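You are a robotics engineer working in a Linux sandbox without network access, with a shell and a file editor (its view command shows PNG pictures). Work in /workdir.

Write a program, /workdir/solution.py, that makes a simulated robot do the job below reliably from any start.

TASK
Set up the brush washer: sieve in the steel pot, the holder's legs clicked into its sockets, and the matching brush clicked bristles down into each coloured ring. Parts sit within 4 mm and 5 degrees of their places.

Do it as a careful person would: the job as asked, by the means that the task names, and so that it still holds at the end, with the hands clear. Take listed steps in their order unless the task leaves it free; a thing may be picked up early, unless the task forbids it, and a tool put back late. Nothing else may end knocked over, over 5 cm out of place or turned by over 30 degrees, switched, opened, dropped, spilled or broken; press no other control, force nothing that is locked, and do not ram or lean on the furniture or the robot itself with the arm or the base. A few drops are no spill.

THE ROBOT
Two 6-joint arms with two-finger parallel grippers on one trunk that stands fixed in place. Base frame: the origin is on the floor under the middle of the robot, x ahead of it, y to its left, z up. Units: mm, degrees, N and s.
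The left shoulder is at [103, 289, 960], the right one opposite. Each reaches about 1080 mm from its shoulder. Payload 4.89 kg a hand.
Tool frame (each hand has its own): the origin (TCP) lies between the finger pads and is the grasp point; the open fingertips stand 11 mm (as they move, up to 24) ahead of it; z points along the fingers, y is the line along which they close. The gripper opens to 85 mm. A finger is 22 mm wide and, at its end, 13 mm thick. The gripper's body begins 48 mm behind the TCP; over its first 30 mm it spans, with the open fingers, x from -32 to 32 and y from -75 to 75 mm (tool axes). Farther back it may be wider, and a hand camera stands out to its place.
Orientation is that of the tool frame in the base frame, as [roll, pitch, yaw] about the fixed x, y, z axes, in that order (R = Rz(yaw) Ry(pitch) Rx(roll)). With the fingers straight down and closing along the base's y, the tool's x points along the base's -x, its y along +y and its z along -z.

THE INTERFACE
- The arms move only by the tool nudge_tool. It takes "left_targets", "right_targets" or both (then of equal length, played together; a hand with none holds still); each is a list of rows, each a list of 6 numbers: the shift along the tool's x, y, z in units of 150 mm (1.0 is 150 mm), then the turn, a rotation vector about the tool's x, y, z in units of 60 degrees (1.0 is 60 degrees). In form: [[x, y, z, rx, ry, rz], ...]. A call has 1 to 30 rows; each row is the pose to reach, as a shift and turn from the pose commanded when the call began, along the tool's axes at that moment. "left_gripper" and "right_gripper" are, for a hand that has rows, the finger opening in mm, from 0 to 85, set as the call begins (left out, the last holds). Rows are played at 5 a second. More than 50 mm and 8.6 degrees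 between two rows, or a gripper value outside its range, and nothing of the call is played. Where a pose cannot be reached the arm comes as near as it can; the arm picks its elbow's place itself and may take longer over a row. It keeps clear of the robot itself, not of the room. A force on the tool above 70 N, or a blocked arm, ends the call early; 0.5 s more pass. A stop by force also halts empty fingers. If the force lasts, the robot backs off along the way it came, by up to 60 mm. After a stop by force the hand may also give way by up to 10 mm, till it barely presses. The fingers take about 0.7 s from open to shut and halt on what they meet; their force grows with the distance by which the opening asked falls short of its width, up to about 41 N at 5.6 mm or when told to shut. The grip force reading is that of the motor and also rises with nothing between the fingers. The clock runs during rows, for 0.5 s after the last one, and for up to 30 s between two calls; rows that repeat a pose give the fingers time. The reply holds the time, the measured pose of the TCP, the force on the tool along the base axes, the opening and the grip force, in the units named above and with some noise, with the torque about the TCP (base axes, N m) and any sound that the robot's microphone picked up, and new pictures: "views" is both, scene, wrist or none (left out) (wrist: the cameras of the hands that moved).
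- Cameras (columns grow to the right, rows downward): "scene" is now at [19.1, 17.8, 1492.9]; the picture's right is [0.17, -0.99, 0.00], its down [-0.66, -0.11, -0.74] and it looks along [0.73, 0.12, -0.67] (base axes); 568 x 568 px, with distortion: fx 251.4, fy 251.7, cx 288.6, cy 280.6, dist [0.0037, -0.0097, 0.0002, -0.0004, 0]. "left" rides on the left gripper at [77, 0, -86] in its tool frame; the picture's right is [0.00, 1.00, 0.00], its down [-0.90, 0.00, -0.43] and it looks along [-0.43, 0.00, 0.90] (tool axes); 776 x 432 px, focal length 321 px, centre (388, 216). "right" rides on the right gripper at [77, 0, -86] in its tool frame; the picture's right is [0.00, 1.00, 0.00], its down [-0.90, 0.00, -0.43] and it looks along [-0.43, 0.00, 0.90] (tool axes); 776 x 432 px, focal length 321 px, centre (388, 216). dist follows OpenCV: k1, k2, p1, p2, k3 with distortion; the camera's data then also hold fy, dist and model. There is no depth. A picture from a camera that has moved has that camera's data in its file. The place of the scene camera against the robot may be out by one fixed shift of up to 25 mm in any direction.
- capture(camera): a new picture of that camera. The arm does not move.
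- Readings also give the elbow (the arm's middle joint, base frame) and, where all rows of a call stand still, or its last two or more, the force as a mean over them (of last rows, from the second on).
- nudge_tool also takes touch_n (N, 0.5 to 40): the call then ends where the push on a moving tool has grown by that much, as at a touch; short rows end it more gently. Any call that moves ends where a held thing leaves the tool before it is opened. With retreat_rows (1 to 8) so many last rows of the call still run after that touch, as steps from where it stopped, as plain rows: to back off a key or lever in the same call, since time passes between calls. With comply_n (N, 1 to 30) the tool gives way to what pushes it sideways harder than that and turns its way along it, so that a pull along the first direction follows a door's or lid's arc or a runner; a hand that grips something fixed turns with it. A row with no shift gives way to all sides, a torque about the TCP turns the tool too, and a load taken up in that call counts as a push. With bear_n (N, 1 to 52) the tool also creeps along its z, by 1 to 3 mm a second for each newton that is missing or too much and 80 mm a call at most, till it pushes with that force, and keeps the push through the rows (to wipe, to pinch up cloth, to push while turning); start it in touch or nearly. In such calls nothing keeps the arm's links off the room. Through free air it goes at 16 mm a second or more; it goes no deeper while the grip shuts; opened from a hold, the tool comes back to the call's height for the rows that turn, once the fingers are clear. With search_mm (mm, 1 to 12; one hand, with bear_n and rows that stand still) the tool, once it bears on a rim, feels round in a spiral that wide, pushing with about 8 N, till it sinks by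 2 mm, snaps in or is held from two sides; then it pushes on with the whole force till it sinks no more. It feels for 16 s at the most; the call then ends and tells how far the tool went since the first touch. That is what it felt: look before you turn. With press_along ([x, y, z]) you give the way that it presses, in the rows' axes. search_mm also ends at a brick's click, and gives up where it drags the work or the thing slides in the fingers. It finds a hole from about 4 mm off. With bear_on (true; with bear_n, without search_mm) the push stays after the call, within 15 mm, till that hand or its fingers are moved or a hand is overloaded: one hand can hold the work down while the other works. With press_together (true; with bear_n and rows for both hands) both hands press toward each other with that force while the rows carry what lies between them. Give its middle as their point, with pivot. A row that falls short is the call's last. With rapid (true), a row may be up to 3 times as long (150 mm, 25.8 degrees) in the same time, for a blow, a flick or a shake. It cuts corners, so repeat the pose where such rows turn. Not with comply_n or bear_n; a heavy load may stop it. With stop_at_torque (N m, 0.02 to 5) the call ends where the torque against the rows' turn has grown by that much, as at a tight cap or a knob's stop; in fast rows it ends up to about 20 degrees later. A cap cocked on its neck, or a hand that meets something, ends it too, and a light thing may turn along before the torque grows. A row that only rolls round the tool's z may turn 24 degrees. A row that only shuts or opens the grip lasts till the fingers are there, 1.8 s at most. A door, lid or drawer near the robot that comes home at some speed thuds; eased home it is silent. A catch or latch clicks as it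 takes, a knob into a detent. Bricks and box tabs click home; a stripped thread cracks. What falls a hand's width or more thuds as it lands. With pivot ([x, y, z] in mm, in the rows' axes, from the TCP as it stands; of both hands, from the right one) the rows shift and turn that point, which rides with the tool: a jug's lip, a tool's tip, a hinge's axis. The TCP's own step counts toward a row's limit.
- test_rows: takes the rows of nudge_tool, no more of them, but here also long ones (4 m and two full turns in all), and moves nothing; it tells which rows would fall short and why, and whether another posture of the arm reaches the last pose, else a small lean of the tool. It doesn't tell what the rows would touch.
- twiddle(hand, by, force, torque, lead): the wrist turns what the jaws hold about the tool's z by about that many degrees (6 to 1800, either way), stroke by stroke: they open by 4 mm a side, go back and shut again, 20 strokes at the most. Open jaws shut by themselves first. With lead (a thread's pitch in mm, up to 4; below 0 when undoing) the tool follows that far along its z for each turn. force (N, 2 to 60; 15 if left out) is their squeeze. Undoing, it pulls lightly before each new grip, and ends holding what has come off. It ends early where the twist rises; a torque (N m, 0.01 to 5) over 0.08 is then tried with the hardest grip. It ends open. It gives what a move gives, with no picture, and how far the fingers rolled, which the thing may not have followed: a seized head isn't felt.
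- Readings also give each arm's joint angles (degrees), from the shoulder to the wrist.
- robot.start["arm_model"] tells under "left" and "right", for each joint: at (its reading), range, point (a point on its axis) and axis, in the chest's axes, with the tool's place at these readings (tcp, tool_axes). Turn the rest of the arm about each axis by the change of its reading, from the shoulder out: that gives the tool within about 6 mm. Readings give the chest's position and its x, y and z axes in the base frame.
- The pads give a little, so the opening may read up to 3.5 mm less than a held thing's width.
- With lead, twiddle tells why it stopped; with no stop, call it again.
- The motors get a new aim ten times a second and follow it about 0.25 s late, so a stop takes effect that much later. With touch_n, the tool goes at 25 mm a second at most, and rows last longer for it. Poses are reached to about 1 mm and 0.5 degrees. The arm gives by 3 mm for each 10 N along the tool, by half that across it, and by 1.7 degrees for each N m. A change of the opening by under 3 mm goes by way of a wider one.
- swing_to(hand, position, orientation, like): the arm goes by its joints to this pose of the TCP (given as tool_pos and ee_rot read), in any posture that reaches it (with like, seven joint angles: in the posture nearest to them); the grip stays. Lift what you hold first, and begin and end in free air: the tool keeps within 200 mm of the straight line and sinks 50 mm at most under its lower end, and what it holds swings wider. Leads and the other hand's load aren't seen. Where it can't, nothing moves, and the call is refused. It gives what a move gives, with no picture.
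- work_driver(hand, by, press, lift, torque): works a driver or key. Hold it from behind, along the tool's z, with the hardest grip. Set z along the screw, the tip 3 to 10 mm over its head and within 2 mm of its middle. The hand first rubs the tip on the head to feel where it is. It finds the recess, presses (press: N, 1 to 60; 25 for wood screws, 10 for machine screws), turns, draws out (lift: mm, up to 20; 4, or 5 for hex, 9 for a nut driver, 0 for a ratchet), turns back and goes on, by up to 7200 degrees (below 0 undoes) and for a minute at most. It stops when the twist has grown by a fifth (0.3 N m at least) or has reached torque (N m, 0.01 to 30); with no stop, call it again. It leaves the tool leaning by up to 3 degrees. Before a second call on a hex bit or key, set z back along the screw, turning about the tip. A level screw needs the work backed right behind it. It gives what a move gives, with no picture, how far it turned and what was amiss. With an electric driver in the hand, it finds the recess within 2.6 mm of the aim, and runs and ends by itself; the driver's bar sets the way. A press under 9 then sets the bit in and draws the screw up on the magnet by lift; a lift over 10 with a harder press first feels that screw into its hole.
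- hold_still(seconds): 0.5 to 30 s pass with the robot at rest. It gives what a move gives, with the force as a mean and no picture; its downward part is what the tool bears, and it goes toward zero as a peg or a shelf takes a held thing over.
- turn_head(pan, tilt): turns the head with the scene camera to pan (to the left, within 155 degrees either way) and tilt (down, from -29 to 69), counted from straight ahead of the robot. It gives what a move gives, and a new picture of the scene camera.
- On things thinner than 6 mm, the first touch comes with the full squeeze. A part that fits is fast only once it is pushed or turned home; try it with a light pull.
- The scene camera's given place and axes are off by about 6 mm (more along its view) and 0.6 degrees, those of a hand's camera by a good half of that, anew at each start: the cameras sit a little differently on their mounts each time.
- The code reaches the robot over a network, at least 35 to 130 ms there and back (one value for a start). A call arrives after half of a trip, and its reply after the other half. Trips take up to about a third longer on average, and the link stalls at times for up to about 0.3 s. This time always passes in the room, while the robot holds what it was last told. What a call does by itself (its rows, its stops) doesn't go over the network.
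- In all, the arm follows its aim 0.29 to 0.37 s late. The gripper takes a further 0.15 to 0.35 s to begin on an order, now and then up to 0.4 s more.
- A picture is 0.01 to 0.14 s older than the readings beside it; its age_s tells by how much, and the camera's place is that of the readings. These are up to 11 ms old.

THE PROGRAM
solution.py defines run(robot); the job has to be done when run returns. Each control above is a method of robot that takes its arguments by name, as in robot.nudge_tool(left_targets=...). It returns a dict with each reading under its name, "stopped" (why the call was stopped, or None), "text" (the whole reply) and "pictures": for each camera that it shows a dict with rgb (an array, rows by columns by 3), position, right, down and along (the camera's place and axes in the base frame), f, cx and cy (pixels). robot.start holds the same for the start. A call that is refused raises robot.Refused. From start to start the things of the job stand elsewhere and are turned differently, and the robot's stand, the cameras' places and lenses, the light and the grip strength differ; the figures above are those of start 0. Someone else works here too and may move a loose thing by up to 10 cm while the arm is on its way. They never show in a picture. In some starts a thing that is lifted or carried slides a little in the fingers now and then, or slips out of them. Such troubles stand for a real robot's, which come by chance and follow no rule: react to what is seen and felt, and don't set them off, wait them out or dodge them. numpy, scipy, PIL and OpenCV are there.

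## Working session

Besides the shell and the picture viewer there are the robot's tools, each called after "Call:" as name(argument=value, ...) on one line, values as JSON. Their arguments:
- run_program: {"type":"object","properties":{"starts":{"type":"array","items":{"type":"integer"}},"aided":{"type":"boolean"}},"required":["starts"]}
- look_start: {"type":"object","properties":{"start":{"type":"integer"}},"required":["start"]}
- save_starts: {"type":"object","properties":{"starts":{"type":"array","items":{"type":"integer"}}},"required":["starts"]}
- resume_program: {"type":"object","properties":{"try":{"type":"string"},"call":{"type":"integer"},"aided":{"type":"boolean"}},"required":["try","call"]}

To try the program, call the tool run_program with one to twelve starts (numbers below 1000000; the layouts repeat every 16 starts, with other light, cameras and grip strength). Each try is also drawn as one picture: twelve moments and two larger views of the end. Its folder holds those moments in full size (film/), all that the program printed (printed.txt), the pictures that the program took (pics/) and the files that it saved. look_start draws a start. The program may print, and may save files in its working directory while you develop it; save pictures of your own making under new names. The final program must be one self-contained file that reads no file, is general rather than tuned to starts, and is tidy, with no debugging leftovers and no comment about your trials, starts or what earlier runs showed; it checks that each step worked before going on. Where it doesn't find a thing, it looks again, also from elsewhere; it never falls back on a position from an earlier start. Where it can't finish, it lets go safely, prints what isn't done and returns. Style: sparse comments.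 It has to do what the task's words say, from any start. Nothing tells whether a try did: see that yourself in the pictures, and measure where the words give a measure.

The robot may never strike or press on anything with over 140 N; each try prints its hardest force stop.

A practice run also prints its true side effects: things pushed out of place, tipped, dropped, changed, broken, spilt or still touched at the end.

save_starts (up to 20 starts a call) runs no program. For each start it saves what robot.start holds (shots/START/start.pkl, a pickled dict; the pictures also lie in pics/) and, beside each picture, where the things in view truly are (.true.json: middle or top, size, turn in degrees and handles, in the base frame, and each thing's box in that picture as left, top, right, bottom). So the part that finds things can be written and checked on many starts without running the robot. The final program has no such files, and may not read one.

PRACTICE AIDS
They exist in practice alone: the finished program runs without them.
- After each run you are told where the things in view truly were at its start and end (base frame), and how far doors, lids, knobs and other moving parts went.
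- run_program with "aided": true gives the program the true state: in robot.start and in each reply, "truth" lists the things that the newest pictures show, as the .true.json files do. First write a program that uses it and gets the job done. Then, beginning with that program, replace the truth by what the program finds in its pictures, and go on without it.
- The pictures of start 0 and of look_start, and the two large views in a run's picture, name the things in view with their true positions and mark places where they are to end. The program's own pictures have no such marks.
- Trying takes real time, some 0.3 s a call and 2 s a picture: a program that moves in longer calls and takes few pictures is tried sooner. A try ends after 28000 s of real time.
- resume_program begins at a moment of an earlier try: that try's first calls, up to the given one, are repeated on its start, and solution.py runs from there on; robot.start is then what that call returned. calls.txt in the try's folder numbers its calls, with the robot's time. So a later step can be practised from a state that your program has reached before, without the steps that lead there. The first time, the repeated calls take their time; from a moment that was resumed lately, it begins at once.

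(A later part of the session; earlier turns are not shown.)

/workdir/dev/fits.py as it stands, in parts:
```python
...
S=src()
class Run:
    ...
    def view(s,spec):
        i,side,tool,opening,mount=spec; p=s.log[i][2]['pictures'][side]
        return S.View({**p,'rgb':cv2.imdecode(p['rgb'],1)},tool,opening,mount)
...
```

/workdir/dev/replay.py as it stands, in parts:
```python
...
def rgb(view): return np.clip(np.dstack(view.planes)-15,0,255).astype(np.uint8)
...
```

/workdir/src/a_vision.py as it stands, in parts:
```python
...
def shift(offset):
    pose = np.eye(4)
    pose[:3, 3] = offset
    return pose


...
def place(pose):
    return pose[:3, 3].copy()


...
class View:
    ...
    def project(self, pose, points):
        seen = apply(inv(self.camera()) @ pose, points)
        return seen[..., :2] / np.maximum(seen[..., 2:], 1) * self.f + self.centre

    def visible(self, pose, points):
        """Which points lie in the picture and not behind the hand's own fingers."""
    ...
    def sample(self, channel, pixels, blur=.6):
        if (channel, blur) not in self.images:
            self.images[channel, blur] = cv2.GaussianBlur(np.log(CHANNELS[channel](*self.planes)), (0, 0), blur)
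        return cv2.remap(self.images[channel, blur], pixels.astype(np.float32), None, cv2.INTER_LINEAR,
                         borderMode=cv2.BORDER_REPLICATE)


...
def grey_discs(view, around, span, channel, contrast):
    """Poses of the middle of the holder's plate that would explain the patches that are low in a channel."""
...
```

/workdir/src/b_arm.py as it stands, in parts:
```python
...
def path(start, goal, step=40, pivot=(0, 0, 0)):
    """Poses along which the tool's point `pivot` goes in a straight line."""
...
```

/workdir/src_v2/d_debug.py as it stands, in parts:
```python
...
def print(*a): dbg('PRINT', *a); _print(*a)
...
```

```bash
cd /workdir && cat src/c_job.py
```

```text
# The job

SIEVE_SEAT, HOLDER_SEAT = TABLE + 18, TABLE + 123
KNOB, FINGERTIP = 20, 24
BRUSH_TIP, BRUSH_GRIP, BRUSH_END = 88, -80, -135
LEGS = [socket + z * Z for socket in SOCKETS for z in range(-68, 0, 8)]
HOLDER_HULL = np.array(LEGS + [radius * heading(angle) + z * Z for angle in range(0, 360, 20)
                               for radius, z in ((7, KNOB), (22, 0), (43, 0), (43, -12))])
SURVEY = {'left': [(650, 350), (700, 550), (700, 150), (560, 350)],
          'right': [(650, -130), (700, 0), (700, -330), (560, -130)]}
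PARK = {'left': (600, 520), 'right': (600, -300)}
TRIES = 12
RETRY_OFFSETS = [(0, 0, 0), (0, 0, 0)] + [2 * heading(a) for a in (0, 120, 240)]


def raised(pose, height):
    return shift(height * Z) @ pose


def aloft(pose):
    return raised(pose, TABLE + 220 - pose[2, 3])


def overview(spot):
    return shift([*spot, TABLE + 330]) @ facing(0, 15)


def resting(pose, spot):
    """The holder turned as in `pose`, touching the table at a spot."""
    pose = shift(spot - place(pose)) @ pose
    return raised(pose, TABLE - apply(pose, HOLDER_HULL)[:, 2].min())


def holder_grips():
    """Tool poses on the holder's knob and legs, in its own frame, each with the points to keep clear of."""
    for angle, tilt in product(range(0, 360, 20), range(-140, 141, 20)):
        hand = facing(angle, tilt) @ shift(-15 * Z)
        if abs(tilt) <= 40:
            yield shift((12.5 + .15 * abs(tilt)) * Z) @ hand, np.array(LEGS)
        for socket in SOCKETS:
            yield shift(socket - 48 * Z) @ hand, HOLDER_HULL[np.hypot(*(HOLDER_HULL - socket).T[:2]) > 1]


class Job:
    def __init__(self, robot):
        self.left, self.right = Arm(robot, 'left', self.listen), Arm(robot, 'right', self.listen)
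        self.known = {}  # where each part was last seen
        self.home = None  # where the holder first stood
        self.sound = None  # the last click or pop of the part that is being pressed
        self.clicked = set()
        self.standing = set()  # colours of the rings that have a brush in them
        self.trail = []  # poses that the held part has been carried through
        self.approach = 0  # heading along which the right hand brings the brushes
        self.post = None  # where the left hand stands to watch them

    def listen(self, heard):
        for self.sound in re.findall('snap|pop', heard):
            if self.sound == 'pop':  # it does not tell which part came loose
                self.clicked.clear()

    # Finding things

    def look_closely(self, arm, part, pose, side):
        outward, target = arm.outward(place(pose)) + side, place(pose)
        angles = [outward]
        if part in BRUSHES.values():
            target = apply(pose, -50 * X)
            angles.insert(0, outward + wrap(bearing(pose[:3, 0]) + 90 - outward, 180))
        else:
            arm.fingers(85)
        return arm.look_at(target, 205, [(angle, tilt) for tilt in (0, 10, 20, 30, 40) for angle in angles])

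    def locate(self, arm, part, find=detect):
        """Looks where the part was last seen, then over the whole table; returns its pose and the view."""
        for spot, side in zip([None] + SURVEY[arm.side], (0, 0, 30, -30, 0)):
            pose = self.known.get(part)
            if spot:
                arm.travel(overview(spot))
                pose = find(arm.look(), part._replace(need=.8 * part.need), np.add(spot, (150, 0)), 330, 1.5)
            for _ in range(3):
                if pose is None:
                    break
                view, expected = self.look_closely(arm, part, pose, side), pose
                pose = find(view, part, place(pose), 140, 1.1)
                if pose is not None and norm(place(pose - expected)) < 25:
                    self.known[part] = pose
                    return pose, view
        raise Trouble(f'the {part.name} is not to be seen')

    def track(self, view, part):
        """Updates the pose of a part that should be standing where it was."""
        pose, score = best_fit([view], part, [self.known[part]], (3, 3, .05, .05, .05, 2))
        if score < .8 * part.need:
            pose = detect(view, part, place(self.known[part]), 140, 1.1)
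        if pose is None:
            raise Trouble(f'the {part.name} is no longer where it was')
        self.known[part] = pose
        return pose

    def calibrate(self, arm, lean, views=()):
        """Measures how the hand's camera sits on its mount, from views all round the holder."""
        pose = raised(self.known[HOLDER], rise_to_rest(HOLDER, self.known[HOLDER]))
        outward = arm.outward(place(pose))
        views, seen = list(views), [pose] * len(views)
        for side, tilt, distance in ((0, 0, 190), (-45, 20, 230), (0, 25, 300), (45, 20, 210)):
            view = arm.look_at(place(pose), distance, [(outward + share * side, tilt + lean + more)
                                                       for share in (1, .5) for more in (0, 10, 20)])
            guesses = search(view, HOLDER.shape, pose, 25, range(-8, 9, 4), cell=1)
            found, score = best_fit([view], HOLDER, guesses, (5, 5, 5, .5, .5, 3))
            if score > .75 * HOLDER.need:
                views.append(view)
                seen.append(found)
        if len(views) >= 4:
            pose, scores = fit(views, HOLDER.shape, pose, (8, 8, .2, .05, .05, 4),
                               reaches=(30, 12, 6, 3, 2, 2), mount=arm.mount, seen=seen)
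            if scores.min() > .65 * HOLDER.need and scores.mean() > HOLDER.need:
                self.known[HOLDER] = pose
                return
        arm.mount[:] = 0
        raise Trouble('the views of the holder disagree')

    # Handling

    def pick(self, arm, part, pose, view, plan, hover, opening, freedom):
        """Grips the part as `plan` says, checking on the way down that it is still there."""
        grasp, _ = plan(pose)
        arm.fingers(opening)
        arm.travel(raised(grasp, hover))
        arm.move(raised(grasp, hover))
        pose, score = best_fit([view, arm.look()], part, [pose], freedom)
        if score < .85 * part.need:
            raise Trouble(f'the {part.name} has moved')
        grasp, seat = plan(pose)
        arm.travel(raised(grasp, 50))
        if arm.move(raised(grasp, 4), 5, touch=6):
            raise Trouble(f'something is in the way at the {part.name}')
        arm.settle(grasp)
        found, score = best_fit([arm.look()], part, [pose], (2, 2, 2, .5, .5, 2))
        if score < .7 * part.need or norm(place(found - pose)) > 6:
            raise Trouble(f'the {part.name} has moved')
        arm.fingers(0)
        if not 7 < arm.opening < 19:
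            raise Trouble(f'the fingers did not close on the {part.name}')
        arm.hold = shift(place(inv(arm.pose) @ grasp) * (1, 0, 1)) @ inv(grasp) @ pose
        self.known[part], self.trail = pose, [pose]
        return seat

    def carry(self, arm, pose, pivot=(0, 0, 0)):
        """Brings the held part to a pose, with its point `pivot` going straight."""
        arm.travel(pose @ inv(arm.hold), apply(arm.hold, pivot))
        self.trail.append(pose)

    def press_home(self, arm, seat, force):
        """Lowers the held part until it clicks or bears `force`; returns whether it is down in its seat."""
        self.sound, touched = None, False
        for _ in range(50):
            gap = (arm.pose @ arm.hold)[2, 3] - seat[2, 3]
            if self.sound == 'snap' or gap < -7 or arm.load > (force if gap < 5 else 7):
                return self.sound == 'snap' or abs(gap) < 5
            if gap > 10 and not touched:
                touched = arm.move(raised(arm.pose, -min(gap - 7, 25)), 4, touch=5)
            else:
                arm.move(raised(arm.pose, -2.5), 1.5)
        return False

    def release(self, arm, part, opening):
        """Opens while pressing lightly, since the least pull undoes a click."""
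        for _ in range(4):
            if 3 < arm.load < 9:
                break
            arm.move(raised(arm.pose, np.clip((arm.load - 5.5) / 2.3, -2, 6)), 2)
        arm.fingers(opening)
        arm.move(arm.pose @ shift(-15 * Z), 8)
        arm.move(arm.pose @ shift(-75 * Z), 25)
        if self.sound == 'snap':
            self.clicked.add(part)

    def push_down(self, part, top, force):
        """Presses a part that stands in its place, perhaps unclicked, home with a fingertip on its top."""
        arm = self.left
        poses = [shift(top) @ facing(arm.outward(top), tilt) @ shift((0, 6, -FINGERTIP)) for tilt in (0, 10, 20, 30)]
        pose = next((p for p in poses if arm.route([raised(p, 50), raised(p, 15)], 32, 20)[1]), poses[-1])
        arm.travel(raised(pose, 50))
        arm.fingers(0)
        self.sound = None
        arm.move(raised(pose, 3), 4, touch=3)
        for _ in range(30):
            if arm.load > force or arm.pose[2, 3] < pose[2, 3] - 7:
                break
            arm.move(raised(arm.pose, -3), 1.5)
        firm = arm.load > force and arm.pose[2, 3] < pose[2, 3] + 4
        arm.move(raised(pose, 50), 15)
        arm.fingers(32)
        if not (firm or self.sound == 'snap'):
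            raise Trouble(f'the {part.name} does not click home')
        self.clicked.add(part)

    def put_back(self, arm):
        with suppress(Trouble):
            for pose in self.trail[:0:-1]:
                arm.travel(pose @ inv(arm.hold))
            arm.travel(raised(self.trail[0], 25) @ inv(arm.hold))
        if arm.hold is not None:
            arm.move(raised(arm.pose, self.trail[0][2, 3] - 4 - (arm.pose @ arm.hold)[2, 3]), 5, touch=4)

    def recover(self):
        """Sets down what is still held and draws the hands out of the way."""
        for arm in (self.left, self.right):
            if arm.hold is not None:
                with suppress(Trouble):
                    self.put_back(arm)
            with suppress(Trouble):
                arm.fingers(max(32, min(arm.opening, 85)))
                if arm.pose[2, 3] < LOWEST - 5 or not arm.clear(arm.pose, 85):
                    arm.move(arm.pose @ shift(-60 * Z), 20)
                    arm.move(raised(arm.pose, max(0, LOWEST - arm.pose[2, 3])))

    def persist(self, step, *args):
        """Repeats a step until it reports that it has seen its result."""
        for _ in range(TRIES):
            try:
                if step(*args):
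                    return True
            except Trouble as trouble:
                print(f'Trouble: {trouble}')
                self.recover()
        return False

    # Sieve and holder

    def plan_upright(self, pose, seat, grip, depth, lift):
        """The least leaning grasp that the left arm can carry to the seat, in any of its three turns."""
        arm, options = self.left, []
        for tilt, off in product((0, 10, 20, 30, 40), range(-45, 46, 15)):
            tools, cost = [], tilt + .7 * abs(off)
            for end in (pose, seat):
                outward = arm.outward(place(end))
                aside = wrap(bearing(end[:3, 0]) + 180 + off - outward, 120)
                tools.append(shift(apply(end, (grip + .15 * tilt) * Z)) @ facing(outward + aside, tilt)
                             @ shift(-depth * Z))
                cost += .1 * abs(aside)
            options.append((cost, *tools))
        for elbow in (25, 12):
            for _, grasp, goal in sorted(options, key=lambda option: option[0]):
                lifted = raised(grasp, goal[2, 3] + lift - grasp[2, 3])
                if arm.route([raised(grasp, 70), grasp, lifted, raised(goal, lift), goal], 45, elbow)[1]:
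                    return grasp, bearing((goal @ inv(grasp) @ pose)[:3, 0])
        raise Trouble('no grasp is within reach')

    def measure_upright(self, part, view, depth):
        """Measures how the part hangs in the left hand, where it may have slid or swung."""
        arm = self.left
        frame = arm.pose @ shift(depth * Z)
        pose, sigma = arm.pose @ arm.hold, (4, .7, 4, 1, 6, 3)
        found, score = best_fit([view], part, [pose], sigma, frame)
        if score < 1.12 * part.need:
            slides = [frame @ shift(down * Z) @ turn(swing * Y) @ inv(frame) @ pose
                      for down in (0, 7) for swing in range(-27, 28, 3)]
            found, score = best_fit([view], part, slides, sigma, frame)
        if score < .85 * part.need:
            raise Trouble(f'the {part.name} cannot be made out in the hand')
        arm.hold = inv(arm.pose) @ found

    def bring_to_pot(self, part, pose, view, height, grip, depth, lift, entry, force):
        """Picks up the sieve or the holder and seats it on the pot's axis at `height`."""
        arm = self.left

        def seat(angle):
            pot = self.known[POT]
            if part is HOLDER:
                angle += wrap(bearing(pot[:3, 0]) - angle, 120)
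            return shift([*pot[:2, 3], height]) @ turn(angle * Z)

        first = seat(arm.outward(place(self.known[POT])) + 180)
        angle = self.pick(arm, part, pose, view, lambda at: self.plan_upright(at, first, grip, depth, lift),
                          70, 45, (3, 3, .3, .1, .1, 2))
        pose = self.trail[0]
        arm.move(raised(arm.pose, height + lift - pose[2, 3]), 20)
        self.trail.append(arm.pose @ arm.hold)
        over = raised(seat(angle), lift)
        aside = (over @ inv(arm.hold))[:3, 1]
        stations = [shift(side * np.sign(aside[1]) * aside) @ over for side in (120, -120)]
        self.carry(arm, next((station for station in stations
                              if arm.route([station @ inv(arm.hold)], 45, 20)[1]), stations[-1]))
        arm.move(arm.pose)
        view = arm.look()
        self.track(view, POT)
        self.measure_upright(part, view, depth)
        self.carry(arm, raised(seat(angle), lift))
        self.known[part] = seat(angle)
        for offset in RETRY_OFFSETS:
            arm.move(raised(seat(angle), entry) @ inv(arm.hold), 5, touch=5)
            self.measure_upright(part, arm.look(), depth)
            arm.settle(shift(offset) @ raised(seat(angle), entry) @ inv(arm.hold))
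            if self.press_home(arm, seat(angle), force):
                return self.release(arm, part, 45)
            arm.move(raised(seat(angle), lift) @ inv(arm.hold), 10)
        self.known[part] = pose
        raise Trouble(f'the {part.name} does not go in')

    def prepare(self):
        self.right.travel(overview(PARK['right']))
        self.locate(self.left, HOLDER)
        self.calibrate(self.left, 0)
        self.home = place(self.known[HOLDER])
        return True

    def sieve(self):
        pot, view = self.locate(self.left, POT)
        seat = shift([*pot[:2, 3], SIEVE_SEAT])
        pose, score = best_fit([view], SIEVE, [seat], (2, 2, 1, .1, .1, .1))
        if score < SIEVE.need:
            pose, view = self.locate(self.left, SIEVE)
        if norm(place(pose - seat)) < 7:
            return True
        pose = shift(place(pose)) @ turn((self.left.outward(place(pose)) + 180) * Z)
        self.bring_to_pot(SIEVE, pose, view, SIEVE_SEAT, grip=65, depth=8, lift=98, entry=86, force=3)
        return False

    def better_rests(self, pose):
        """Poses to set the holder down in, each with how far it still is from upright, knob toward the robot."""
        def remaining(rest):
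            return angle_between(rest[:3, 2], Z) + .3 * angle_between(rest[:3, 2], self.left.points[0] - self.home)

        rests = [np.eye(4), pose] + [turn(-80 * Y) @ turn(spin * Z) for spin in (0, 120, 240)]
        goals = [resting(turn(angle * Z) @ rest, self.home) for rest in rests for angle in range(0, 360, 15)]
        return [(remaining(goal), goal) for goal in goals if goal[2, 2] > .99 or remaining(goal) < remaining(pose) - 5]

    def plan_righting(self, pose):
        """Where the left hand can take the tipped holder, and where it then lets go."""
        def strain(tool):
            return norm(rotvec(inv(facing(self.left.outward(place(tool)), 20)) @ tool))

        goals = self.better_rests(pose)
        pot = apply(self.known[POT], [60 * heading(a) - down * Z for a in range(0, 360, 15) for down in (-10, 20, 50)])
        options = []
        for grip, obstacles in holder_grips():
            arm, grasp = copy(self.left), pose @ grip
            arm.obstacles = np.r_[pot, apply(pose, obstacles)]
            if grasp[2, 3] > TABLE + 35 and abs(grasp[2, 1]) < .55 and arm.clear(grasp, 45):
                arm = arm.route([aloft(grasp), grasp, aloft(grasp)], 45, 18)[1]
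                if arm:
                    arm.obstacles = pot
                    options += [(8 * remaining + strain(grasp) + strain(goal @ grip), arm, grasp, goal @ grip)
                                for remaining, goal in goals if arm.clear(goal @ grip, 45)]
        for _, arm, grasp, release in sorted(options, key=lambda option: option[0]):
            if arm.route([aloft(release), release, aloft(release @ shift(-50 * Z))], 45, 18)[1]:
                return grasp, release
        raise Trouble('the tipped holder is out of reach')

    def stand_up(self, pose, view):
        """Takes a holder that has fallen over one step toward standing on its legs."""
        arm = self.left
        views, outward = [view], arm.outward(place(pose))
        for side in (-40, 40):
            turns = [(outward + share * side, tilt) for share in (1, .5) for tilt in (10, 20, 30, 40)]
            views.append(arm.look_at(place(pose), 230, turns))
        pose, score = best_fit(views, TIPPED, [pose], (8,) * 6)
        if score < .75 * TIPPED.need:
            raise Trouble('the views of the tipped holder disagree')
        self.known[HOLDER] = pose
        grasp, release = self.plan_righting(pose)
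        arm.fingers(45)
        arm.travel(aloft(grasp))
        if arm.move(grasp, 5, touch=6):
            raise Trouble('something is in the way at the tipped holder')
        arm.fingers(0)
        if not 1.5 < arm.opening < 19:
            raise Trouble('the fingers did not close on the tipped holder')
        arm.hold, self.trail = inv(grasp) @ pose, [pose]
        for tool in (aloft(grasp), aloft(release)):
            self.carry(arm, tool @ arm.hold)
        self.known[HOLDER] = release @ arm.hold
        arm.move(raised(release, -8), 5, touch=3)
        arm.fingers(45)
        arm.move(arm.pose @ shift(-50 * Z), 10)
        arm.move(aloft(arm.pose), 20)

    def legs_in_sockets(self, holder, view):
        if abs(holder[2, 3] - HOLDER_SEAT) > 3:
            return False
        pot = turn_to_sockets(view, shift([*holder[:2, 3], TABLE + POT.heights[0]]))
        if pot is None:
            raise Trouble('the sockets are not to be seen')
        self.known[POT] = pot
        return abs(wrap(bearing(pot[:3, 0]) - bearing(holder[:3, 0]), 120)) < 3

    def holder(self):
        pose, view = self.locate(self.left, HOLDER, detect_any_way_up)
        if angle_between(pose[:3, 2], Z) > 3:
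            self.stand_up(pose, view)
        elif not self.legs_in_sockets(pose, view):
            self.clicked.discard(HOLDER)
            self.bring_to_pot(HOLDER, pose, view, HOLDER_SEAT, grip=12.5, depth=15, lift=54, entry=32, force=35)
        elif HOLDER in self.clicked:
            return True
        else:
            self.push_down(HOLDER, apply(pose, KNOB * Z), 35)
        return False

    # Brushes

    def ring(self, colour):
        """The pose of a brush that is seated in its ring."""
        centre = apply(self.known[HOLDER], RINGS[colour])
        return shift(centre) @ turn((self.approach + 180) * Z) @ turn(90 * Y)

    def mark_obstacles(self):
        holder = self.known[HOLDER]
        points = [apply(holder, 58 * heading(a) - down * Z) for a in range(0, 360, 10) for down in range(8, 120, 12)]
        points += [apply(holder, r * heading(a)) for a in range(0, 360, 15) for r in (20, 42)]
        points += [apply(holder, KNOB * Z)]
        points += [apply(self.ring(colour), s * X) for colour in self.standing for s in range(BRUSH_END, 0, 8)]
        self.left.obstacles = self.right.obstacles = np.array(points)

    def watch(self):
        """A view of the left hand's camera across the way that the brushes come, with the holder updated."""
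        if self.post is None or norm(place(self.left.pose - self.post)) > 5:
            target = place(self.known[HOLDER]) - 30 * heading(self.approach) + 110 * Z
            self.left.fingers(85)
            view = self.left.look_at(target, 320, [(self.approach - side, 35) for side in (90, 80, 70, 60)])
            self.post = self.left.pose
        else:
            view = self.left.look()
        self.track(view, HOLDER)
        self.mark_obstacles()
        return view

    def prepare_brushes(self):
        _, view = self.locate(self.left, HOLDER)
        self.mark_obstacles()
        self.left.travel(overview(PARK['left']))
        self.calibrate(self.right, 15, [view])
        self.approach = self.right.outward(place(self.known[HOLDER]))
        self.right.travel(overview(SURVEY['right'][0]))
        return True

    def brush_stations(self, colour):
        """Where the upright brush is first measured, and where it hangs over its ring."""
        over = raised(self.ring(colour), BRUSH_TIP + 38)
        along = heading(self.approach)
        return shift(-(80 + place(over - self.known[HOLDER]) @ along) * along) @ over, over

    def plan_brush(self, pose, colour):
        """A grasp, leaning toward the handle's end, with which the right arm can also seat the brush."""
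        axis = pose[:3, 0]
        level = shift(place(pose)) @ turn(bearing(axis) * Z) @ turn(-np.degrees(np.arcsin(axis[2])) * Y)
        room = apply(level, BRUSH_GRIP * X)[2] - TABLE - 1.5
        leans = (25, 15, 35) if room > 11 else (15, 25, 35)
        for elbow, lean, roll in product((22, 12), leans, (0, 10, -10, 20, -20, 30, -30)):
            sin, cos = np.sin(np.radians([lean, 90 - lean]))
            depth = max(12, 24 - (room - 11 * sin - .3 * abs(roll)) / cos)
            hold = inv(shift(BRUSH_GRIP * X) @ facing(180, -lean) @ shift(-depth * Z))
            grasp = level @ turn(roll * X) @ inv(hold)
            seating = [station @ inv(hold) for station in (*self.brush_stations(colour), self.ring(colour))]
            taking = [raised(grasp, 120), grasp, raised(grasp, 45), shift(90 * Z - 40 * axis) @ grasp]
            _, loaded = self.right.route(taking, 32, elbow)
            if depth < 25 and loaded and loaded.route(seating, 32, elbow)[1]:
                return grasp, level @ turn(roll * X)
        raise Trouble(f'the {colour} brush cannot be reached')

    def measure_brush(self, part):
        """Measures how the brush sits in the right hand, where it may have slid or swung."""
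        arm, view = self.right, self.watch()
        pose = arm.pose @ arm.hold
        frame = shift(apply(pose, BRUSH_GRIP * X) - place(arm.pose)) @ arm.pose
        guesses = [guess @ turn(-90 * X) for guess in
                   search(view, part.shape, pose @ turn(90 * X), 45, range(-36, 37, 2), 2, 1.1)]
        found, score = best_fit([view], part, [pose] + guesses, (6, .3, 6, .2, 5, .2), frame)
        if score < .8 * part.need:
            raise Trouble(f'the {part.name} cannot be made out in the hand')
        arm.hold = inv(arm.pose) @ found

    def ring_views(self, thorough):
        yield self.watch()
        yield self.right.look()
        for side in (-25, 25) if thorough else ():
            turns = [(self.approach + side, tilt) for tilt in (35, 25, 45)]
            yield self.right.look_at(place(self.known[HOLDER]) + 70 * Z, 300, turns)

    def in_ring(self, colour):
        part = BRUSHES[colour]
        for view in self.ring_views(colour in self.standing):
            seat = self.ring(colour)
            pose, score = best_fit([view], part, [seat], (3, 1, 1, .1, 2, 2))
            if score > part.need and norm(place(pose - seat)) < 5 and angle_between(pose[:3, 0], -Z) < 5:
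                return True
        return False

    def seat_brush(self, colour):
        arm, part = self.right, BRUSHES[colour]
        pose, view = self.locate(arm, part)
        rolled = self.pick(arm, part, pose, view, lambda at: self.plan_brush(at, colour),
                           120, 32, (5, 3, 6, .1, 4, 2))
        arm.hold = arm.hold @ inv(self.trail[0]) @ rolled
        self.trail = [rolled]
        arm.move(raised(arm.pose, 45), 15)
        self.carry(arm, shift(90 * Z - 40 * rolled[:3, 0]) @ rolled)
        self.carry(arm, self.brush_stations(colour)[0], BRUSH_TIP * X)
        self.measure_brush(part)
        for station in self.brush_stations(colour):
            self.carry(arm, station)
        for offset in RETRY_OFFSETS:
            self.measure_brush(part)
            arm.move(raised(self.ring(colour), BRUSH_TIP + 12) @ inv(arm.hold), 10)
            self.measure_brush(part)
            arm.settle(shift(offset) @ raised(self.ring(colour), BRUSH_TIP + 4) @ inv(arm.hold))
            if self.press_home(arm, self.ring(colour), 14):
                self.release(arm, part, 32)
                self.standing.add(colour)
                return
            arm.move(raised(arm.pose, self.trail[-1][2, 3] - (arm.pose @ arm.hold)[2, 3]), 10)
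        raise Trouble(f'the {part.name} does not go in')

    def brush(self, colour):
        part = BRUSHES[colour]
        if not self.in_ring(colour):
            self.standing.discard(colour)
            self.clicked.discard(part)
            self.mark_obstacles()
            self.seat_brush(colour)
            return False
        self.standing.add(colour)
        self.mark_obstacles()
        if part in self.clicked:
            return True
        self.right.travel(overview(SURVEY['right'][0]))
        self.push_down(part, apply(self.ring(colour), BRUSH_END * X), 20)
        return False

    def do(self):
        """Returns what is left undone."""
        brushes = {colour: f'the {colour} brush is not clicked into its ring' for colour in RINGS}
        if not (self.persist(self.prepare) and self.persist(self.sieve)):
            return ['the sieve is not in the pot', 'the holder is not clicked in', *brushes.values()]
        if not self.persist(self.holder):
            return ['the holder is not clicked in', *brushes.values()]
        if not self.persist(self.prepare_brushes):
            return list(brushes.values())
        farthest_first = sorted(RINGS, key=lambda colour: -place(self.ring(colour)) @ heading(self.approach))
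        seated = [colour for colour in farthest_first if self.persist(self.brush, colour)]
        still_seated = [colour for colour in seated if self.persist(self.brush, colour)]
        return [brushes[colour] for colour in RINGS if colour not in still_seated]

    def park(self):
        for arm in (self.right, self.left):
            with suppress(Trouble):
                arm.travel(overview(PARK[arm.side]))


def run(robot):
    job = Job(robot)
    undone = job.do()
    job.park()
    print('Not done: ' + '; '.join(undone) if undone else 'The brush washer is set up.')
```

```bash
cd /workdir && cat src/d_debug.py; cat dev/tail_tip.py; cat dev/fits.py; cat dev/tip5.py; cat dev/ed.py; ls runs dev
```

```text
# ---- development tail ----
import pickle, sys, time, traceback
np.set_printoptions(precision=1, suppress=True, linewidth=200)
DBG = []
def dbg(*a): DBG.append(' '.join(str(x) for x in a))
def caller(skip=()):
    f = sys._getframe(2); out = []
    while f and f.f_code.co_name not in ('persist', 'run', '_run', 'do'):
        if f.f_code.co_name not in ('move', 'call', 'best_match', '<listcomp>'): out.append(f.f_code.co_name)
        f = f.f_back
    return '<'.join(out[:3])
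class Rec:
    def __init__(s, robot): s.r = robot; s.start = robot.start; s.Refused = robot.Refused; s.log = [('start', {}, s.slim(robot.start))]
    def slim(s, r): return {**r, 'pictures': {k: {**p, 'rgb': cv2.imencode('.png', p['rgb'])[1]} for k, p in r.get('pictures', {}).items()}}
    def __getattr__(s, name):
        def call(**kw):
            r = getattr(s.r, name)(**kw); s.log.append((name, kw, s.slim(r))); n = len(s.log) - 1
            if name == 'capture': dbg(f'#{n} pic', kw['camera'], caller())
            else:
                h = 'left' if 'left_targets' in kw else 'right'
                dbg(f'#{n} t{r["time_s"]:.0f}', h[0], caller(), r[h + '_tool_pos'], np.round(r[h + '_ee_rot']).astype(int), 'F', r[h + '_contact_force'], 'w', r[h + '_grip_width'], r.get('heard') or '', (r['stopped'] or '')[:60])
            return r
        return call
def _p(pose): return f'{place(pose)} yaw {bearing(pose[:3, 0]):.1f} xz {np.degrees(np.arcsin(np.clip(pose[2, 0], -1, 1))):.1f}'
_best_fit, _fit, _run = best_fit, fit, run
def best_fit(views, part, guesses, sigma, frame=None):
    pose, score = _best_fit(views, part, guesses, sigma, frame)
    dbg('   fit', caller(), part.name + ('S' if part is POT_SOCKETS else ''), f'n{len(guesses)} score {score:.2f}', _p(pose), 'moved', np.array(place(pose - guesses[0])), f'{norm(rotvec(inv(guesses[0]) @ pose)):.1f}')
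    HOOK(views, part, pose, score, caller())
    FITS.append(dict(views=[(v.index, v.side, v.tool, v.opening, v.mount.copy()) for v in views], part=part.name, guess=guesses[0], sigma=sigma, frame=frame, pose=pose, score=score, caller=caller()))
    return pose, score
FITS = []
def HOOK(*a): pass
_look = Arm.look
def look(self):
    v = _look(self); v.index = len(self.robot.log) - 1 if hasattr(self.robot, 'log') else 0; v.side = self.side; return v
Arm.look = look
def fit(*a, **k):
    r = _fit(*a, **k)
    if k.get('mount') is not None: dbg('   CAL', np.round(k['mount'], 2).tolist(), np.round(r[1], 2).tolist(), _p(r[0]))
    return r
_print = print
def print(*a): dbg('PRINT', *a); _print(*a)
def run(robot):
    rec = Rec(robot); t = time.process_time()
    try: _run(rec)
    except Exception: print(traceback.format_exc()[-900:])
    _print('calls', len(rec.log), 'cpu', round(time.process_time() - t))
    open('dbg.txt', 'w').write('\n'.join(DBG) + '\n'); pickle.dump(rec.log, open('log.pkl', 'wb')); pickle.dump(FITS, open('fits.pkl', 'wb'))

# ---- practice only: lays the holder upside down first ----
_real_sieve = Job.sieve
def _sieve(self):
    if getattr(self, 'laid', False): return True
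    if not _real_sieve(self): return False
    self.laid = True
    rng = np.random.default_rng(int(self.left.robot.start['pictures']['scene']['rgb'].sum()))
    az = rng.uniform(-180, 180); spot = self.home + (rng.uniform(-30, 80), rng.uniform(-200, 40), 0)
    real = self.better_rests
    def rests(pose):
        tilt = angle_between(pose[:3, 2], Z)
        out = [(20 + abs(wrap(a - az)) / 10, resting(turn(a * Z) @ turn(-80 * Y) @ turn(s * Z), self.home)) for a in range(0, 360, 15) for s in (0, 120, 240)] if tilt < 40 else []
        return out + [(abs(wrap(a - az)) / 10, resting(turn(a * Z) @ turn(-151 * Y) @ turn(s * Z), spot)) for a in range(0, 360, 15) for s in (60, 180, 300)]
    self.better_rests = rests
    for _ in range(3):
        if self.known[HOLDER][2, 2] < -.5: break
        try: self.stand_up(*self.locate(self.left, HOLDER, detect_any_way_up))
        except Trouble as t: print('setup', t); self.recover()
    self.better_rests = real
    print('LAID', place(self.known[HOLDER]), self.known[HOLDER][:3, 2], 'wanted az', round(az))
    return True
Job.sieve = _sieve
Job.prepare_brushes = lambda self: True
Job.brush = lambda self, colour: True
_plan = Job.plan_righting
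def _plan_righting(self, pose):
    g, r = _plan(self, pose); grip = inv(pose) @ g; goal = r @ inv(grip)
    el = lambda T: f'{np.degrees(np.arcsin(-T[2,2])):.0f}@{bearing(T[:3,2]):.0f}'
    st = lambda p: f'{place(p).round().astype(int).tolist()} tilt {angle_between(p[:3, 2], Z):.0f} az {bearing(-p[:3, 2]):.0f}'
    print('STEP', st(pose), 'knob' if np.hypot(*grip[:2, 3]) < 20 else 'leg', el(g), '->', el(r), st(goal))
    return g, r
Job.plan_righting = _plan_righting
_locate = Job.locate
def _fast_locate(self, *a):
    try: return _locate(self, *a)
    except Trouble as t:
        if 'not to be seen' in str(t): raise RuntimeError('LOST')
        raise
Job.locate = _fast_locate
"""Offline access to the fits of dev runs."""
import pickle, sys, cv2, numpy as np
sys.path.insert(0,'/workdir/dev')
from replay import load, rgb, overlay
import types
def src():
    m=types.ModuleType('sol'); exec(compile(''.join(open('/workdir/src/'+f).read() for f in ('a_vision.py','b_arm.py','c_job.py')),'sol','exec'),m.__dict__); return m
S=src()

class Run:
    def __init__(s,d):
        s.d=d; s.log=pickle.load(open(d+'/log.pkl','rb')); s.fits=pickle.load(open(d+'/fits.pkl','rb'))
    def view(s,spec):
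        i,side,tool,opening,mount=spec; p=s.log[i][2]['pictures'][side]
        return S.View({**p,'rgb':cv2.imdecode(p['rgb'],1)},tool,opening,mount)
    def select(s,caller='',part=''):
        return [f for f in s.fits if f['caller'].startswith(caller) and part in f['part']]
def P(p): return f'{S.place(p).round(1)} yaw {S.bearing(p[:3,0]):.1f}'
import sys,time,re; sys.path.insert(0,'/workdir/dev')
from fits import *
from multiprocessing import Pool
np.set_printoptions(precision=2,suppress=True)
def cases():
    for s in map(int,sys.argv[1:]):
        d=f'runs/016_start{s}'; L=open(d+'/dbg.txt').read().split('\n')
        k=[i for i,l in enumerate(L) if 'LAID' in l][0]; at=np.array(re.findall(r'[-\d.]+',L[k])[:3],float)
        e=[i for i,l in enumerate(L) if i>k and 'Trouble' in l][0]
        sp=iter(S.SURVEY['left'])
        for l in L[k:e]:
            if ' pic ' in l:
                i=int(re.match(r'#(\d+)',l).group(1))
                if 'look_at' in l: yield d,i,at,140,at
                else: yield d,i,np.add(next(sp),(150,0)),330,at
    for d,i,a,sp,t in [('013_start58',100,(819,588),140,(943,571)),('013_start58',104,(850,550),330,(943,571)),('013_start58',102,(800,350),330,(943,571)),('011_start112',82,(830,413),140,(794,532)),('011_start112',84,(800,350),330,(794,532)),('013_start58',108,(710,350),330,(943,571))]:
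        yield 'runs/'+d,i,np.array(a,float),sp,np.array(t,float)
RR={}
def one(c):
    d,i,around,span,at=c
    if d not in RR: RR.clear(); RR[d]=Run(d)
    R=RR[d]; v=R.view([v for f in R.fits for v in f['views'] if v[0]==i][0]); t=time.time()
    got=[]; bf=S.best_fit; det=S.detect
    def spy(*a,**k):
        r=bf(*a,**k)
        if len(a[2])==16: got.append(r)
        return r
    S.best_fit=spy; S.detect=lambda *a:None
    p=S.detect_any_way_up(v,S.HOLDER,around,span,1.1); S.best_fit=bf
    return f'{d[5:]} #{i} {span} {time.time()-t:.0f}s '+' | '.join(f'{s:.2f} off {np.linalg.norm(S.place(q)[:2]-at[:2]):.0f} z{q[2,3]:.0f} tilt{S.angle_between(q[:3,2],S.Z):.0f}' for q,s in got)+(' NONE' if p is None else '')
if __name__=='__main__':
    with Pool(2) as p:
        for o in p.imap(one,list(cases())): print(o,flush=True)
class F:
    def __init__(s,name): s.p='/workdir/src/'+name; s.s=open(s.p).read()
    def sub(s,old,new):
        assert s.s.count(old)==1,(s.s.count(old),old); s.s=s.s.replace(old,new)
    def between(s,a,b,new):
        i=s.s.index(a); j=s.s.index(b,i) if b else len(s.s); s.s=s.s[:i]+new+s.s[j:]
    def __enter__(s): return s
    def __exit__(s,t,*a):
        if t is None: open(s.p,'w').write(s.s)
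dev:
build.sh
chk.py
chk2.py
e1.py
e2.py
e3.py
ed.py
explib.py
fits.py
geo.py
kin.py
meas.py
mont.py
ol.py
q.py
reach.py
replay.py
show.py
stats.py
t1.py
t10.py
t2.py
t3.py
t4.py
t5.py
t6.py
t7.py
t8.py
t9.py
tail_resume.py
tail_tip.py
tip1.py
tip2.py
tip3.py
tip4.py
tip5.py
tl.py

runs:
002_start1
003_start13
004_start13
005_start0
005_start1
005_start10
005_start11
005_start2
005_start3
005_start4
005_start5
005_start6
005_start7
005_start8
005_start9
006_start20
007_start21
007_start22
007_start23
007_start24
007_start25
007_start26
007_start27
007_start28
007_start29
007_start30
007_start31
007_start32
008_start22
008_start23
008_start24
008_start26
008_start28
008_start30
008_start33
008_start34
008_start35
008_start36
008_start37
008_start38
009_start39
009_start40
009_start41
009_start42
009_start43
009_start44
009_start45
009_start46
009_start47
009_start48
009_start49
009_start50
010_start100
010_start101
010_start102
010_start103
010_start104
010_start105
010_start106
010_start107
010_start108
010_start109
010_start110
010_start111
011_start104
011_start110
011_start112
011_start113
011_start114
011_start115
011_start116
011_start117
011_start118
011_start119
011_start120
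011_start121
012_start101
012_start102
012_start112
012_start117
012_start118
012_start21
013_start51
013_start52
013_start53
013_start54
013_start55
013_start56
013_start57
013_start58
013_start59
013_start60
013_start61
013_start62
014_start58
015_start0
015_start10
015_start3
015_start6
016_start1
016_start12
016_start15
016_start2
016_start3
016_start4
016_start7
016_start8
017_start1
017_start11
017_start12
017_start2
017_start3
017_start7
017_start8
017_start9
```

```bash
cd /workdir && nproc && for s in 1 11 12; do echo == $s; cat runs/017_start$s/printed.txt | head -20; grep -n -A40 'LAID' runs/017_start$s/dbg.txt | grep -v '^.*#.* t[0-9]' | cut -c1-190 | head -30; done; cat dev/tip1.py; cat dev/replay.py
```

```text
2
== 1
STEP [900, 436, 868] tilt 0 az 87 knob 50@35 -> 47@86 [900, 436, 844] tilt 80 az 105
STEP [898, 441, 845] tilt 78 az 105 leg 25@-61 -> 46@-23 [877, 414, 825] tilt 151 az 90
LAID [877.  414.4 825.1] [-0.  -0.5 -0.9] wanted az 102
STEP [873, 416, 822] tilt 152 az 87 leg 38@92 -> 27@77 [900, 436, 844] tilt 80 az -30
ble(f'the {part.name} is not to be seen')
<run_path>.Trouble: the holder is not to be seen

During handling of the above exception, another exception occurred:

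Traceback (most recent call last):
  File "solution.py", line 1169, in run
    try: _run(rec)
         ~~~~^^^^^
  File "solution.py", line 1119, in run
    undone = job.do()
  File "solution.py", line 1102, in do
    if not self.persist(self.holder):
           ~~~~~~~~~~~~^^^^^^^^^^^^^
  File "solution.py", line 788, in persist
    if step(*args):
131:PRINT LAID [877.  414.4 825.1] [-0.  -0.5 -0.9] wanted az 102
135-#105 pic left look<look<look_at
136-   fit detect<detect_any_way_up<locate holder n9 score 0.12 [841.9 433.7 923.8] yaw 21.7 xz 0.0 moved [-119.9   23.8   55.8] 153.3
137-   fit detect_any_way_up<locate<_fast_locate tipped holder n32 score 0.16 [883.5 395.7 840.1] yaw -127.3 xz -44.2 moved [0.3 4.9 1.7] 29.9
138-   fit detect_any_way_up<locate<_fast_locate tipped holder n16 score 0.17 [884.1 398.5 842.6] yaw -129.8 xz -40.8 moved [0.6 2.8 2.4] 4.7
139-   fit detect_any_way_up<locate<_fast_locate tipped holder n32 score 0.77 [873.6 416.  821.3] yaw 91.5 xz -28.0 moved [  5.9   1.8 -16.6] 107.3
140-   fit detect_any_way_up<locate<_fast_locate tipped holder n16 score 0.77 [873.8 416.  820.9] yaw 91.5 xz -27.9 moved [ 0.2  0.  -0.4] 5.2
143-#108 pic left look<look<look_at
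146-#111 pic left look<look<look_at
147-   fit stand_up<holder tipped holder n1 score 0.65 [873.4 416.  821.9] yaw 91.5 xz -28.2 moved [-0.4 -0.1  1. ] 0.5
148-PRINT STEP [873, 416, 822] tilt 152 az 87 leg 38@92 -> 27@77 [900, 436, 844] tilt 80 az -30
162-#125 pic left look<look<look_at
163-   fit detect<detect_any_way_up<locate holder n9 score 0.19 [892. 437. 866.] yaw -150.8 xz 0.0 moved [ 1.6 -0.8 -2. ] 0.8
164-   fit detect_any_way_up<locate<_fast_locate tipped holder n32 score 0.24 [915.6 424.5 850.7] yaw 68.5 xz 21.2 moved [10.4 -7.9 -3.2] 110.0
165-   fit detect_any_way_up<locate<_fast_locate tipped holder n16 score 0.26 [916.2 424.4 849.3] yaw 69.1 xz 21.3 moved [ 0.6 -0.1 -1.3] 5.2
166-   fit detect_any_way_up<locate<_fast_locate tipped holder n32 score 0.22 [933.4 436.7 840. ] yaw -164.0 xz 20.5 moved [ 9.3 -0.2  4.3] 130.5
167-   fit detect_any_way_up<locate<_fast_locate tipped holder n16 score 0.23 [936.9 437.8 835.5] yaw -159.8 xz 19.0 moved [ 3.5  1.1 -4.5] 5.6
169-#127 pic left look<look<locate
170-   fit detect<detect_any_way_up<locate holder n9 score 0.26 [888.2 438.4 868.2] yaw -156.3 xz -0.0 moved [-0.3 -0.1  0.2] 1.3
171-   fit detect_any_way_up<locate<_fast_locate tipped holder n64 score 0.70 [903.9 434.9 843.3] yaw 65.2 xz -30.0 moved [102.  272.4 -85. ] 46.7
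== 11
STEP [800, 476, 868] tilt 0 az 112 knob 50@-7 -> 38@-88 [799, 476, 844] tilt 80 az -120
setup the part slipped out of the fingers
STEP [799, 475, 867] tilt 0 az 128 knob 50@-8 -> 38@-88 [799, 476, 844] tilt 80 az -120
STEP [798, 473, 846] tilt 78 az -120 leg 25@74 -> 65@-68 [876, 467, 825] tilt 151 az -150
setup the part slipped out of the fingers
LAID [797.8 472.8 846. ] [0.5 0.8 0.2] wanted az -117
STEP [745, 435, 821] tilt 150 az 175 leg 27@114 -> 27@-77 [799, 476, 844] tilt 80 az 30
ble(f'the {part.name} is not to be seen')
<run_path>.Trouble: the holder is not to be seen

During handling of the above exception, another exception occurred:

Traceback (most recent call last):
  File "solution.py", line 1169, in run
    try: _run(rec)
         ~~~~^^^^^
  File "solution.py", line 1119, in run
    undone = job.do()
  File "solution.py", line 1102, in do
    if not self.persist(self.holder):
148:PRINT LAID [797.8 472.8 846. ] [0.5 0.8 0.2] wanted az -117
152-#117 pic left look<look<look_at
153-   fit detect<detect_any_way_up<locate holder n9 score 0.10 [813.6 446.7 947.5] yaw -91.9 xz 0.0 moved [70.7  1.4 79.5] 51.9
154-   fit detect_any_way_up<locate<_fast_locate tipped holder n32 score 0.78 [745.  435.  821.3] yaw 3.9 xz 30.0 moved [  9.8  -3.5 -33.4] 173.3
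155-   fit detect_any_way_up<locate<_fast_locate tipped holder n16 score 0.79 [745.2 434.9 820.4] yaw 3.9 xz 29.7 moved [ 0.2 -0.2 -0.9] 5.2
158-#120 pic left look<look<look_at
159-   fit detect<detect_any_way_up<locate holder n9 score 0.13 [717.  299.  947.5] yaw 108.6 xz -0.0 moved [  -7.3 -142.4   79.5] 98.6
160-   fit detect_any_way_up<locate<_fast_locate tipped holder n32 score 0.61 [742.6 435.7 826.6] yaw 118.6 xz -18.0 moved [ 13.5   1.5 -25.9] 154.5
161-   fit detect_any_way_up<locate<_fast_locate tipped holder n16 score 0.77 [744.3 435.  821.7] yaw 118.6 xz -18.0 moved [ 1.7 -0.7 -4.8] 2.8
164-#123 pic left look<look<look_at
167-#126 pic left look<look<look_at
168-   fit stand_up<holder tipped holder n1 score 0.67 [744.6 435.  821.5] yaw 118.7 xz -18.0 moved [ 0.3  0.  -0.2] 0.2
169-PRINT STEP [745, 435, 821] tilt 150 az 175 leg 27@114 -> 27@-77 [799, 476, 844] tilt 80 az 30
183-#140 pic left look<look<look_at
184-   fit detect<detect_any_way_up<locate holder n9 score 0.20 [785.7 470.2 868. ] yaw 149.6 xz 0.0 moved [ 0.6 -0.6  0. ] 0.4
185-   fit detect_any_way_up<locate<_fast_locate tipped holder n32 score 0.19 [803.  489.9 872.6] yaw -154.1 xz 31.7 moved [15.   7.9 -6.3] 138.1
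186-   fit detect_any_way_up<locate<_fast_locate tipped holder n16 score 0.22 [803.6 489.3 867.5] yaw -155.0 xz 41.2 moved [ 0.6 -0.6 -5.2] 11.7
187-   fit detect_any_way_up<locate<_fast_locate tipped holder n32 score 0.20 [803.3 483.4 852.4] yaw 8.1 xz -23.9 moved [  4.7  -2.1 -10.8] 120.1
188-   fit detect_any_way_up<locate<_fast_locate tipped holder n16 score 0.24 [808.8 484.7 843.8] yaw 8.8 xz -22.0 moved [ 5.5  1.3 -8.6] 2.2
== 12
STEP [724, 470, 867] tilt 0 az 143 knob 50@33 -> 38@-88 [723, 470, 844] tilt 80 az -120
STEP [723, 471, 846] tilt 78 az -119 leg 27@63 -> 56@126 [728, 328, 825] tilt 151 az -135
LAID [727.6 327.8 825.1] [ 0.3  0.3 -0.9] wanted az -117
STEP [719, 333, 822] tilt 150 az 178 leg 25@-117 -> 27@-92 [723, 470, 844] tilt 80 az 15
Trouble: the left hand cannot get a view
Trouble: the left hand cannot get a view
Trouble: the left hand cannot get a view
Trouble: the left hand cannot get a view
Trouble: the left hand cannot get a view
Trouble: the left hand cannot get a view
Trouble: the left hand cannot get a view
Trouble: the left hand cannot get a view
Trouble: the left hand cannot get a view
Trouble: the left hand cannot get a view
Trouble: the left hand cannot get a view
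Not done: the holder is not clicked in; the yellow brush is not clicked into its ring; the green brush is not clicked into its ring; the red brush is not clicked into its ring
calls 127 cpu 189
132:PRINT LAID [727.6 327.8 825.1] [ 0.3  0.3 -0.9] wanted az -117
137-#107 pic left look<look<look_at
138-   fit detect<detect_any_way_up<locate holder n9 score 0.26 [796.6 281.3 923.6] yaw -55.3 xz 0.0 moved [111.9  72.3  55.6] 149.7
139-   fit detect_any_way_up<locate<_fast_locate tipped holder n32 score 0.72 [718.5 333.  823.8] yaw -5.6 xz 31.3 moved [ 12.6  -0.9 -27.4] 169.2
140-   fit detect_any_way_up<locate<_fast_locate tipped holder n16 score 0.86 [719.1 332.7 821.7] yaw -5.9 xz 30.5 moved [ 0.6 -0.3 -2.1] 5.1
143-#110 pic left look<look<look_at
146-#113 pic left look<look<look_at
147-   fit stand_up<holder tipped holder n1 score 0.70 [718.9 332.6 821.9] yaw -5.8 xz 30.3 moved [-0.1 -0.   0.2] 0.1
148-PRINT STEP [719, 333, 822] tilt 150 az 178 leg 25@-117 -> 27@-92 [723, 470, 844] tilt 80 az 15
161-PRINT Trouble: the left hand cannot get a view
162-PRINT Trouble: the left hand cannot get a view
163-PRINT Trouble: the left hand cannot get a view
164-PRINT Trouble: the left hand cannot get a view
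165-PRINT Trouble: the left hand cannot get a view
166-PRINT Trouble: the left hand cannot get a view
167-PRINT Trouble: the left hand cannot get a view
168-PRINT Trouble: the left hand cannot get a view
169-PRINT Trouble: the left hand cannot get a view
170-PRINT Trouble: the left hand cannot get a view
171-PRINT Trouble: the left hand cannot get a view
import sys,time; sys.path.insert(0,'/workdir/dev')
from fits import *
np.set_printoptions(precision=2,suppress=True)
outs=[]
for d,i,around,span in [('013_start58',100,(819,588),140),('013_start58',104,(850,550),330),('013_start58',102,(800,350),330),('011_start112',82,(830,413),140),('011_start112',84,(800,350),330),('011_start112',86,(850,550),330),('013_start58',83,(819,588),140),('013_start58',108,(710,350),330)]:
    R=Run('runs/'+d)
    spec=[v for f in R.fits for v in f['views'] if v[0]==i][0]
    v=R.view(spec); t=time.time()
    n=0; pose,score=S.detect_tipped(v,np.array(around,float),span)
    if pose is None: print(d,i,None); outs.append(np.zeros((380,380,3),np.uint8)); continue
    print(d,i,f'{time.time()-t:.0f}s',S.place(pose),'u',pose[:3,2],f'{score:.2f}',n)
    outs.append(overlay(S,v,S.TIPPED,[pose],size=190,zoom=2))
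cv2.imwrite('pics/tip.png',np.vstack([np.hstack(outs[:4]),np.hstack(outs[4:])]))
"""Replays a recorded log through solution.py (dev build); calls HOOK on each fit."""
import pickle, sys, cv2, numpy as np, importlib.util, os
def load(path='/workdir/solution.py'):
    spec=importlib.util.spec_from_file_location('sol',path); m=importlib.util.module_from_spec(spec); spec.loader.exec_module(m); return m
def fat(r): return {**r,'pictures':{k:{**p,'rgb':cv2.imdecode(p['rgb'],1)} for k,p in r.get('pictures',{}).items()}}
class End(BaseException): pass
class Robot:
    class Refused(Exception): pass
    def __init__(s,d,stop=None):
        s.log=pickle.load(open(d+'/log.pkl','rb')); s.start=fat(s.log[0][2]); s.i=0; s.stop=stop
    def __getattr__(s,name):
        def call(**kw):
            s.i+=1
            if s.i>=len(s.log) or (s.stop and s.i>s.stop): raise End
            n,k,r=s.log[s.i]
            if n!=name: print('diverged at',s.i); raise End
            return fat(r)
        return call
def rgb(view): return np.clip(np.dstack(view.planes)-15,0,255).astype(np.uint8)
def overlay(S,view,part,poses,size=150,zoom=3,cols=((255,0,255),(0,255,255),(255,128,0))):
    im=rgb(view)[:,:,::-1]
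    pts=[np.vstack([view.project(p,e.points) for e in part.shape(view.eye(p))]) for p in poses]
    c=((pts[0].min(0)+pts[0].max(0))/2).astype(int); o=c-size//2
    M=np.array([[zoom,0,-o[0]*zoom],[0,zoom,-o[1]*zoom]],float)
    out=cv2.warpAffine(im,M,(size*zoom,size*zoom),flags=cv2.INTER_CUBIC)
    for q,col in zip(pts,cols):
        for p in q: cv2.circle(out,tuple(np.rint((p-o)*zoom).astype(int).tolist()),1,col,-1)
    return out
def collect(d,want,stop=None):
    S=load(); R=Robot(d,stop); got=[]
    def hook(views,part,pose,score,caller):
        if want(caller,part): got.append(dict(i=R.i,views=[S.copy(v) for v in views],part=part,pose=pose,score=score,caller=caller))
    S.HOOK=hook
    try: S._run(R)
    except End: pass
    return S,got
```

```bash
cd /workdir && cat > dev/tip6.py <<'EOF'
import sys,time; sys.path.insert(0,'/workdir/dev')
from fits import *
np.set_printoptions(precision=2,suppress=True)
outs=[]
for d,i,around in [('017_start1',125,(900,436)),('017_start11',140,(799,476))]:
    R=Run('runs/'+d)
    v=R.view([v for f in R.fits for v in f['views'] if v[0]==i][0])
    row=[]
    plane, axis = S.shift([*around, 835]), np.arange(-100, 100, .6)
    grid = np.stack(np.broadcast_arrays(axis, axis[:, None], 0), -1)
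    pix=v.project(plane,grid).astype(np.float32)
    row.append(cv2.remap(rgb(v)[:,:,::-1],pix,None,cv2.INTER_LINEAR))
    for ch,c in (('warm',.7),('yellow',.17)):
        vis,level=v.visible(plane,grid),v.sample(ch,pix,1)
        low=vis&(level<np.median(level[vis])-c)
        row.append(np.dstack([low*255]*3).astype(np.uint8))
        for p in S.grey_discs(v,around,140,ch,c): print(d,ch,S.place(p),p[:3,2])
    outs.append(np.hstack(row))
cv2.imwrite('pics/tip.png',np.vstack(outs))
EOF
python dev/tip6.py; grep -n 'score 0.[67]' runs/017_start1/dbg.txt | tail -3
```

```text
017_start1 warm [908.68 429.56 856.19] [-0.86  0.49  0.15]
017_start1 warm [908.68 429.56 856.19] [ 0.32 -0.47  0.82]
017_start1 yellow [930.15 437.03 835.  ] [-0.99  0.03  0.11]
017_start1 yellow [930.15 437.03 835.  ] [ 0.37 -0.05  0.93]
017_start11 warm [793.51 484.77 878.67] [-0.89 -0.46  0.05]
017_start11 warm [793.51 484.77 878.67] [0.41 0.37 0.83]
017_start11 yellow [803.7  488.55 862.88] [-0.85 -0.53  0.03]
017_start11 yellow [803.7  488.55 862.88] [0.39 0.43 0.82]
196:   fit detect_any_way_up<locate<_fast_locate tipped holder n16 score 0.66 [910.3 443.1 835.5] yaw 68.6 xz -29.8 moved [-2.3 -2.3  2.5] 5.6
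208:   fit detect_any_way_up<locate<_fast_locate tipped holder n32 score 0.68 [911.1 436.7 838.1] yaw 65.4 xz -31.2 moved [-13.1   1.8   1.2] 71.6
209:   fit detect_any_way_up<locate<_fast_locate tipped holder n16 score 0.71 [907.6 436.1 840.7] yaw 64.8 xz -30.5 moved [-3.5 -0.6  2.6] 5.6
```

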